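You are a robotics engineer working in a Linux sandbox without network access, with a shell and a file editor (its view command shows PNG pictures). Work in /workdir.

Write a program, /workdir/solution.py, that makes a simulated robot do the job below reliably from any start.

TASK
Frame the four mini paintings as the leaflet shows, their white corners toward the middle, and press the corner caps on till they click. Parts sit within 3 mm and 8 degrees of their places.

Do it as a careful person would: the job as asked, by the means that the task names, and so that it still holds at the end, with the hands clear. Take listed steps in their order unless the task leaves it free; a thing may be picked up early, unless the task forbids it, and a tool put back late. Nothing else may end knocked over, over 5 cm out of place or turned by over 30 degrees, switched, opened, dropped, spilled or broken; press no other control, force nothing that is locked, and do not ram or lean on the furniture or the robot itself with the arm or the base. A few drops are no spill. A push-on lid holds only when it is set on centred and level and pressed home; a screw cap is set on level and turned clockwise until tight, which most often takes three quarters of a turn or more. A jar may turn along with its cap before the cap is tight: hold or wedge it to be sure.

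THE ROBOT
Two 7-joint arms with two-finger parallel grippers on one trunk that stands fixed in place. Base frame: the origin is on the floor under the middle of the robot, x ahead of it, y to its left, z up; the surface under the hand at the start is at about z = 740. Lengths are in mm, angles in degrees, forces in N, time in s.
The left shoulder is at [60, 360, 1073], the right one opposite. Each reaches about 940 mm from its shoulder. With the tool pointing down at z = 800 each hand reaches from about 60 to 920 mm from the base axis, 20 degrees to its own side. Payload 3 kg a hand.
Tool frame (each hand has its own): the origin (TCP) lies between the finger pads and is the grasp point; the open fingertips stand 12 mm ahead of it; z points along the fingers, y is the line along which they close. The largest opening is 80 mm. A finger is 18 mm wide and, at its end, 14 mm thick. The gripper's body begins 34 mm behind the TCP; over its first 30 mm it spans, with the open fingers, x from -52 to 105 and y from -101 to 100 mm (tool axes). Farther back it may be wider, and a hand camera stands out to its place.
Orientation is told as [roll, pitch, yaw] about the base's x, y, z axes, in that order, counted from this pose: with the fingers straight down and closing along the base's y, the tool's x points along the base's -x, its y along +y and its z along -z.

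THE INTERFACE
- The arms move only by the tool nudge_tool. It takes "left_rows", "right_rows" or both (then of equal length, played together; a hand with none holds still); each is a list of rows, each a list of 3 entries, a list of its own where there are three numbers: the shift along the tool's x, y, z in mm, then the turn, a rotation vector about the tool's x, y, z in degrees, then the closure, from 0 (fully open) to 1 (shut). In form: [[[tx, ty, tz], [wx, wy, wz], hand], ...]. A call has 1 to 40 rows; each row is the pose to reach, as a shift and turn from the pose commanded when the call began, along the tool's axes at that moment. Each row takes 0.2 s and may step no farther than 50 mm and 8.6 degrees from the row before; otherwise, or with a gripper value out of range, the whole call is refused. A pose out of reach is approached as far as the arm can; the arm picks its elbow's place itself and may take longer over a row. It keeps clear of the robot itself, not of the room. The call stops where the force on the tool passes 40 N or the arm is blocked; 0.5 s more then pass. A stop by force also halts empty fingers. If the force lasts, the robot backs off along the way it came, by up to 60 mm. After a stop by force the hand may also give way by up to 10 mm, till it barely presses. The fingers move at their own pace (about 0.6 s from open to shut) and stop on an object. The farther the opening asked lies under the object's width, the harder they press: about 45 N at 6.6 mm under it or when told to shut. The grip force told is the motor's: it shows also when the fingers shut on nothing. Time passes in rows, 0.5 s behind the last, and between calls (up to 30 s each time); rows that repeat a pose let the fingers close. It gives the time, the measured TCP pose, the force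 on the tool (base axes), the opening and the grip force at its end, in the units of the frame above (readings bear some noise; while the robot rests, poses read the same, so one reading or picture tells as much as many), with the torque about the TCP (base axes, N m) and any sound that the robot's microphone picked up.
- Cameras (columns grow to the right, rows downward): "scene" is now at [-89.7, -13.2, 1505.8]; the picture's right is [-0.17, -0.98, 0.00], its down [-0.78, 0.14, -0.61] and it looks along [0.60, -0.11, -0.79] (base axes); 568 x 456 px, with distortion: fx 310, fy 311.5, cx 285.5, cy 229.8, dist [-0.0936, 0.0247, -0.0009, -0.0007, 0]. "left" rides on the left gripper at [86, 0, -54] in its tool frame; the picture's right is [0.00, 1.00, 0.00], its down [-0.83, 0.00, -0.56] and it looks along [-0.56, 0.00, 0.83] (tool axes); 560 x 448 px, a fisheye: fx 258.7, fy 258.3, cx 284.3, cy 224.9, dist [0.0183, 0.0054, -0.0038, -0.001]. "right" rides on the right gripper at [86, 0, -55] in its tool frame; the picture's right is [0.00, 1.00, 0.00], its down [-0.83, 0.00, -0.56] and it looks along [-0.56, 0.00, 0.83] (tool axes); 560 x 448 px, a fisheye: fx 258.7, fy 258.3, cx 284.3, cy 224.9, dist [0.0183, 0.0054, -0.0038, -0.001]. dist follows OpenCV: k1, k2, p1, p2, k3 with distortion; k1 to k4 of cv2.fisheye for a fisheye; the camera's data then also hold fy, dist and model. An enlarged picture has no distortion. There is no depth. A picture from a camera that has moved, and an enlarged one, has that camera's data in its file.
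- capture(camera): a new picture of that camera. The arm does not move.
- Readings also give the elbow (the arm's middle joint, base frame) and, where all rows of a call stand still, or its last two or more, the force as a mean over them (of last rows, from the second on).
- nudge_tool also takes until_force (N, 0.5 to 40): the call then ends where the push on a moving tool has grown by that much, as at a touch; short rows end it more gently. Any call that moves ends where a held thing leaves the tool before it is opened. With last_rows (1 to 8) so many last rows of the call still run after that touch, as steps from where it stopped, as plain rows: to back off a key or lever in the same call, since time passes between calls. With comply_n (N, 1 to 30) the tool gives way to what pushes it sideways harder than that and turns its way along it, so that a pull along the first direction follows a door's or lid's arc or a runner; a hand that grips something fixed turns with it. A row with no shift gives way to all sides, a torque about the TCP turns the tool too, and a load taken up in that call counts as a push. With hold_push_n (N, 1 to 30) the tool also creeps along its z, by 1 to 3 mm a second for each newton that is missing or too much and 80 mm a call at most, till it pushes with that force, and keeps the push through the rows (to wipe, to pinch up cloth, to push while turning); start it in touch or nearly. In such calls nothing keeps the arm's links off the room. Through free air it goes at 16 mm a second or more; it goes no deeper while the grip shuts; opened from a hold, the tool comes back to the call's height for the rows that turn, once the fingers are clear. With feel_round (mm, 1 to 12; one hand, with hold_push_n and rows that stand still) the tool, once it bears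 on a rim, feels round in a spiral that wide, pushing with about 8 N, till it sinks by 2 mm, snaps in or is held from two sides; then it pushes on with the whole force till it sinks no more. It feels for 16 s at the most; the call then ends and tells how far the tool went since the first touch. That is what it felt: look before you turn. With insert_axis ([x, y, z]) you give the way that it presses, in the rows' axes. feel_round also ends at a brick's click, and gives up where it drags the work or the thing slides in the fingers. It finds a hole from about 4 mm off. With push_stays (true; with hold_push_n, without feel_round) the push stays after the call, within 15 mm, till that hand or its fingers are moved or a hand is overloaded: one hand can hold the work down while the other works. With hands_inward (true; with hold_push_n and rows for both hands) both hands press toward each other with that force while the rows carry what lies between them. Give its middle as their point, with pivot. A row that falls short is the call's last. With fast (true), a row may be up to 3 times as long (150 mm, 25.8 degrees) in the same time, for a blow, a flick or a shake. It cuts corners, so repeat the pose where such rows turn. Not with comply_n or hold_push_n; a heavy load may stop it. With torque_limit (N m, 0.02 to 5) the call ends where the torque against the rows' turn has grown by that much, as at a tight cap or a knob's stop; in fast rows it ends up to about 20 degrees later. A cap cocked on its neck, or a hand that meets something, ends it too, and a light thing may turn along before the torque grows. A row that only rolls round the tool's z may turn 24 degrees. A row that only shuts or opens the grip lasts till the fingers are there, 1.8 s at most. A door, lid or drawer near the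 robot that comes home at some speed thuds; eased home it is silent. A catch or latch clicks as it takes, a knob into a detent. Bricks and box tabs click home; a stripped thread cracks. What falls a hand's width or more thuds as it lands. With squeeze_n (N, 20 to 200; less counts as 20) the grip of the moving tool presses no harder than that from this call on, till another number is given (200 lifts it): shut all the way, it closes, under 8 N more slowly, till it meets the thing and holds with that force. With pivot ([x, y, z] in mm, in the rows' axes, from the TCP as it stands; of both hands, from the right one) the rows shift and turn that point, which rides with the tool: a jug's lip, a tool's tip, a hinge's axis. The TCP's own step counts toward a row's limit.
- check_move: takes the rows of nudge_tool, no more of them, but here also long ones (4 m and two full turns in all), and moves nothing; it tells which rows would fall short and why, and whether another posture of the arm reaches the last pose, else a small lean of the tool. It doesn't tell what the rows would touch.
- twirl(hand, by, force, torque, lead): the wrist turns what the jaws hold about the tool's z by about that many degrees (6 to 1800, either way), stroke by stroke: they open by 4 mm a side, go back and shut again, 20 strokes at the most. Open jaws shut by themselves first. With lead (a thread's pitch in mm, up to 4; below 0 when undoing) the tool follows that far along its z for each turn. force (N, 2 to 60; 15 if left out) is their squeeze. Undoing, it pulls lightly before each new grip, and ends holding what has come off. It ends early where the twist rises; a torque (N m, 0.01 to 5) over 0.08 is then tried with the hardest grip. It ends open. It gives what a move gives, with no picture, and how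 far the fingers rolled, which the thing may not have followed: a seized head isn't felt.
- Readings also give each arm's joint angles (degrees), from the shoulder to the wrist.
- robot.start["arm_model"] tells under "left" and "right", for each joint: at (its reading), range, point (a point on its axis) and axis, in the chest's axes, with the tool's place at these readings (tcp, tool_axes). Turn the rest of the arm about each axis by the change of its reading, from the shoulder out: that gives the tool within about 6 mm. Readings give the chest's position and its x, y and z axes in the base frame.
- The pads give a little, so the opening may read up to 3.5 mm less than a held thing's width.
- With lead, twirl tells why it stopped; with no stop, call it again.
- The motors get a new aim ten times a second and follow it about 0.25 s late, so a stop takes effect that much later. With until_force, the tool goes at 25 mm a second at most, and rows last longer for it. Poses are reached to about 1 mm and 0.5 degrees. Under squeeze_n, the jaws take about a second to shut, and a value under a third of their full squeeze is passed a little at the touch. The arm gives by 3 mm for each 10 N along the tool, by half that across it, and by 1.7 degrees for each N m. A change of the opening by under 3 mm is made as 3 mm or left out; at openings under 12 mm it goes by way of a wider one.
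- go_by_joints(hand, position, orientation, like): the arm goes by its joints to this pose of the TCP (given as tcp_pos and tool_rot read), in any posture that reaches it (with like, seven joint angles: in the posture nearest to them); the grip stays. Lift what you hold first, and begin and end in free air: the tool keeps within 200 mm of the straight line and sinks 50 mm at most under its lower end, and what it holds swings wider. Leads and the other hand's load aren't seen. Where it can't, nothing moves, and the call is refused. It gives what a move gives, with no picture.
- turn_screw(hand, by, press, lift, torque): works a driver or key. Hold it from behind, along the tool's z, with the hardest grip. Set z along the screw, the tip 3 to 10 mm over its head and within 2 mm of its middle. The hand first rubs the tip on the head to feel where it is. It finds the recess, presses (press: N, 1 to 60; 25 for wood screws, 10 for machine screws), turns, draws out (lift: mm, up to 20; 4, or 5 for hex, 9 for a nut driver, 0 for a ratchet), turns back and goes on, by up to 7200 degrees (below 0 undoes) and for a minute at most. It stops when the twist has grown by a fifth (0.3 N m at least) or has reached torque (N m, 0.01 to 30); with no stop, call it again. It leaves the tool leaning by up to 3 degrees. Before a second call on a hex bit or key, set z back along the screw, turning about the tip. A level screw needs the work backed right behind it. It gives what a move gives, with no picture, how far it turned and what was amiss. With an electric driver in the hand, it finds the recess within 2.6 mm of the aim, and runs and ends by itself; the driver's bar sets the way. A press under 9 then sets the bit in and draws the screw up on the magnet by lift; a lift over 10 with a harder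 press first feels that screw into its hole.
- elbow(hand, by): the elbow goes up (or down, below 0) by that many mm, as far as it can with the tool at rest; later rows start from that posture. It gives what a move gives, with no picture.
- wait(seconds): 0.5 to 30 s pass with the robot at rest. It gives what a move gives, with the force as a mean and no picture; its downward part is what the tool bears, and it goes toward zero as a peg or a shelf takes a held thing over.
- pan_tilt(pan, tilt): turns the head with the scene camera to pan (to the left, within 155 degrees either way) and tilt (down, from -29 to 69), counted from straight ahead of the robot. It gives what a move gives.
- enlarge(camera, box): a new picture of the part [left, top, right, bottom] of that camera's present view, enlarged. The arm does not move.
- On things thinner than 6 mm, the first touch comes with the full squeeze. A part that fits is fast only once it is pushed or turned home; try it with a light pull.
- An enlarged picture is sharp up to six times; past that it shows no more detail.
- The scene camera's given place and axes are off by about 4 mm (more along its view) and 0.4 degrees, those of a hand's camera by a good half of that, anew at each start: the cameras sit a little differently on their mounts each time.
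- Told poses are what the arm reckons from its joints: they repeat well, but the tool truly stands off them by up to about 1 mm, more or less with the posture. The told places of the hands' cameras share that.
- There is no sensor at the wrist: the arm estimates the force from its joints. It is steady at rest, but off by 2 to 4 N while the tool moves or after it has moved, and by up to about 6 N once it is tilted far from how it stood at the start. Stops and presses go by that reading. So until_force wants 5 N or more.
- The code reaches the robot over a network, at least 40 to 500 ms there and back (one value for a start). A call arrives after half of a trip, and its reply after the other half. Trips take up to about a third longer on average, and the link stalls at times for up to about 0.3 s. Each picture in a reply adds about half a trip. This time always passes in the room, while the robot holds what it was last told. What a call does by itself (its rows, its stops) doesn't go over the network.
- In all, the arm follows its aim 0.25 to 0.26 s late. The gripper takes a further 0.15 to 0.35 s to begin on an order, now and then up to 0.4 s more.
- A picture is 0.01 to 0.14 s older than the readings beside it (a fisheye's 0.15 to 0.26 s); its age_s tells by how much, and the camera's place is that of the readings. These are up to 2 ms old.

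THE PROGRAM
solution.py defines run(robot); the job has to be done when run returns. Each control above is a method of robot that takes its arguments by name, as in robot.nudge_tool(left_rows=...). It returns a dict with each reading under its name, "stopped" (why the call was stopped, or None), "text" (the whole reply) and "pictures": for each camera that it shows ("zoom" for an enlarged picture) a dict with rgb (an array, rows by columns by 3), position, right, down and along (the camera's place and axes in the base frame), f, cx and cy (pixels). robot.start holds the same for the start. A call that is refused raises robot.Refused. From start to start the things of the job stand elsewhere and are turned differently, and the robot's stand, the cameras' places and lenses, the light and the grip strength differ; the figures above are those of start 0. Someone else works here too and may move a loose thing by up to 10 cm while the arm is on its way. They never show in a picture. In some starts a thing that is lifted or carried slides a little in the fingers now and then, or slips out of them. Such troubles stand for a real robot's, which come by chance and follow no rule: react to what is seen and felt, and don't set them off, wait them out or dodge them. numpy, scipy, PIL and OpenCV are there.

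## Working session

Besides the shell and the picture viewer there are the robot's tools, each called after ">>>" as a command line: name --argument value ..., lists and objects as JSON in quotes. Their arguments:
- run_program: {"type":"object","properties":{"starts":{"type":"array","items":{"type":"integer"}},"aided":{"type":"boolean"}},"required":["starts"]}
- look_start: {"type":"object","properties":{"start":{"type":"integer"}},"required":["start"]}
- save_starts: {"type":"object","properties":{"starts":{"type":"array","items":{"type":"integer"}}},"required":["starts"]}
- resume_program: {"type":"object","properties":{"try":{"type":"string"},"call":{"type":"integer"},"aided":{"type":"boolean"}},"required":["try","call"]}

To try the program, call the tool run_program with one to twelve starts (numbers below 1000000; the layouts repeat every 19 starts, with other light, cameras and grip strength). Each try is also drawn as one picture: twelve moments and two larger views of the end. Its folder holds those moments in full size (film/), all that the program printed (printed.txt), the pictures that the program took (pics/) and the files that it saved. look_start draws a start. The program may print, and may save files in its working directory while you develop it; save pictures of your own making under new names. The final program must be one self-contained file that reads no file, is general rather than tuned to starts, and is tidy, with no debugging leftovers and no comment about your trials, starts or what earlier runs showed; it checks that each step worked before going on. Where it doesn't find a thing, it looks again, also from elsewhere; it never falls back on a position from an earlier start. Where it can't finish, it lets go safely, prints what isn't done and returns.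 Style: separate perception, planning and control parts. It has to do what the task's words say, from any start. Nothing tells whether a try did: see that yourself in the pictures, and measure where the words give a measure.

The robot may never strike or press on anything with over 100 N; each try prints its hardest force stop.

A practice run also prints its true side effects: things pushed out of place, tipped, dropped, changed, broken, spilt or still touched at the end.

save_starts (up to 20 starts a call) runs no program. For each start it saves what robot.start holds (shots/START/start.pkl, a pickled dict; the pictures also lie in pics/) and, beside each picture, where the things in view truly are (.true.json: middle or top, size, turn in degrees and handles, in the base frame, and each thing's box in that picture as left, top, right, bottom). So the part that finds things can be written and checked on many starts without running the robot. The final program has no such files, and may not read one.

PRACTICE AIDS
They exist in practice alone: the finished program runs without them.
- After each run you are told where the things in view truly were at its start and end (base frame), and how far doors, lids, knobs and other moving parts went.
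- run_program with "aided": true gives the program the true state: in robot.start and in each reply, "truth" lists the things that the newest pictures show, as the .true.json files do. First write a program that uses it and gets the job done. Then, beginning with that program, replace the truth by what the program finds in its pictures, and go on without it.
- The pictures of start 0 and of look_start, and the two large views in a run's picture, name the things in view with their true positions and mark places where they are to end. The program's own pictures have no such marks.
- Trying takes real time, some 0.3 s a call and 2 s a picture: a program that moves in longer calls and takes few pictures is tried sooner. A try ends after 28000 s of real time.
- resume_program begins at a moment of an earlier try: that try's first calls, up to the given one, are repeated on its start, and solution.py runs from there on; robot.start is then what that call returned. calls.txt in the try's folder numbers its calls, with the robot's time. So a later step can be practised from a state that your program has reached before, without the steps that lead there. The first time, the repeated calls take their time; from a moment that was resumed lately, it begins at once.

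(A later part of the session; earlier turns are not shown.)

View /workdir/v/retry.png

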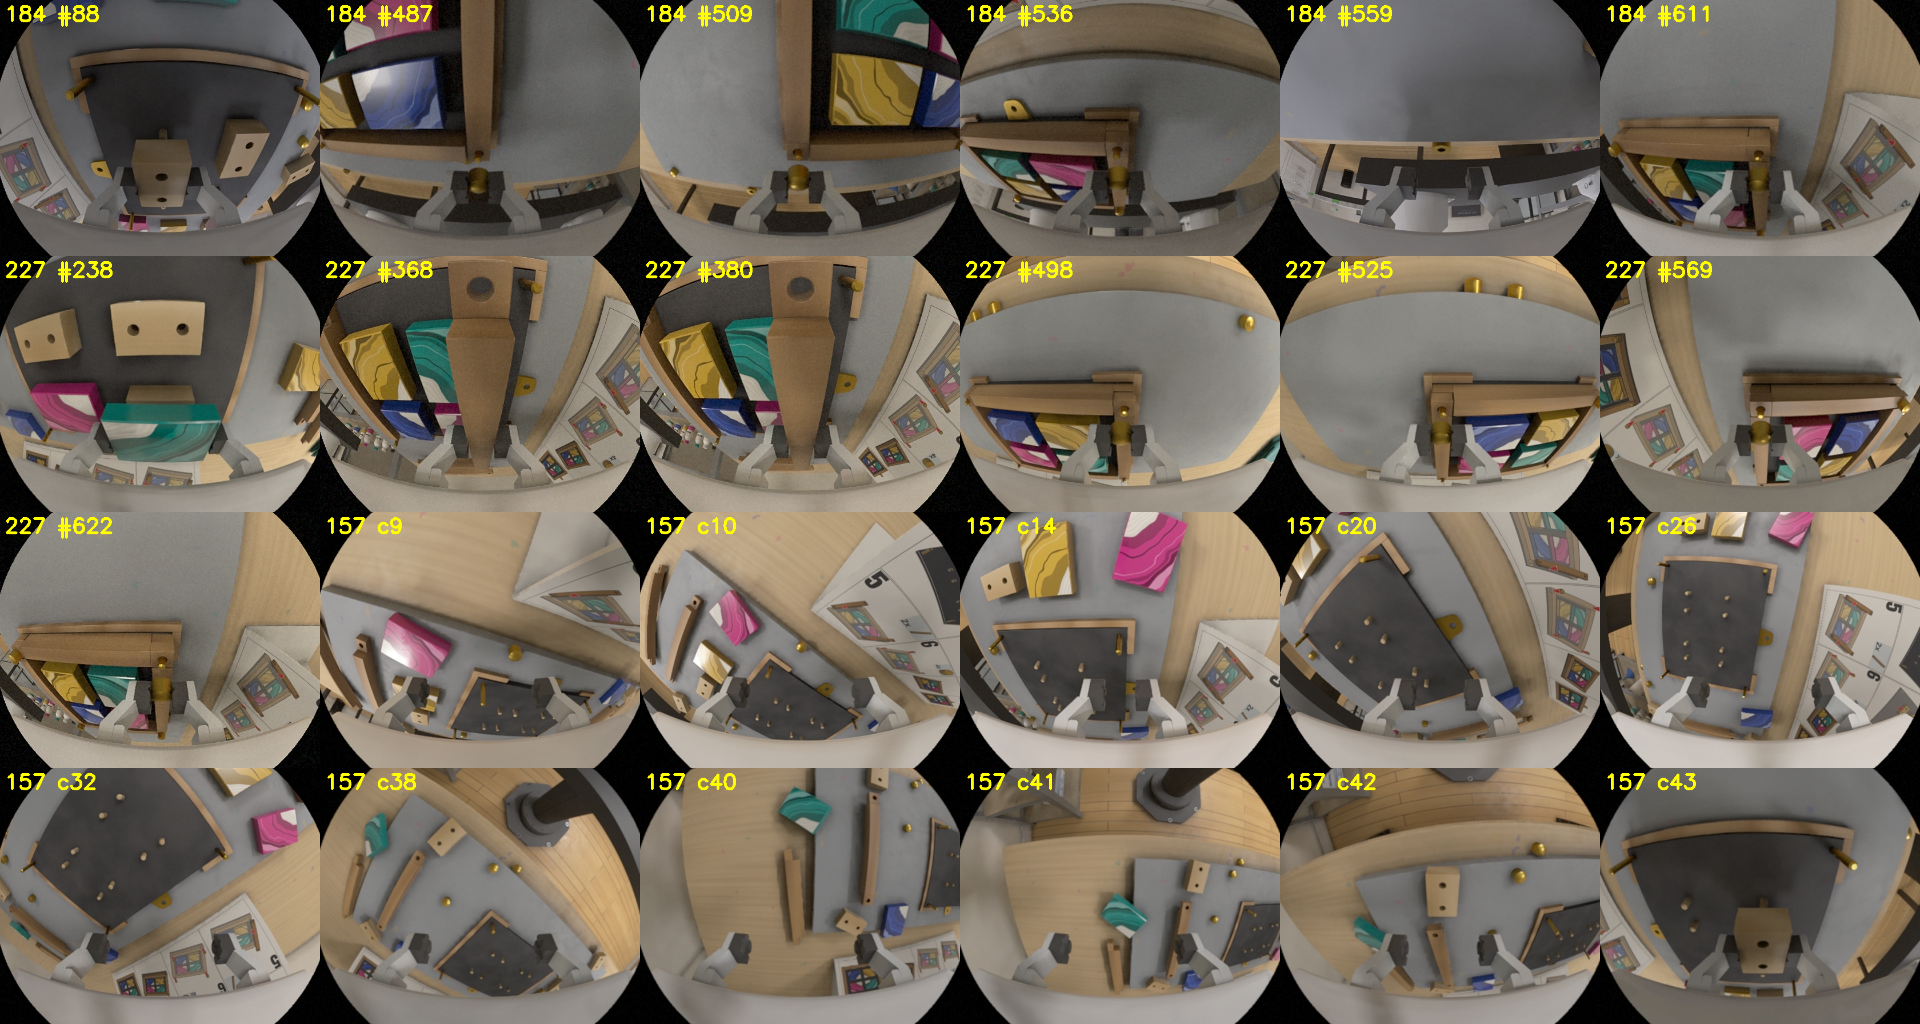

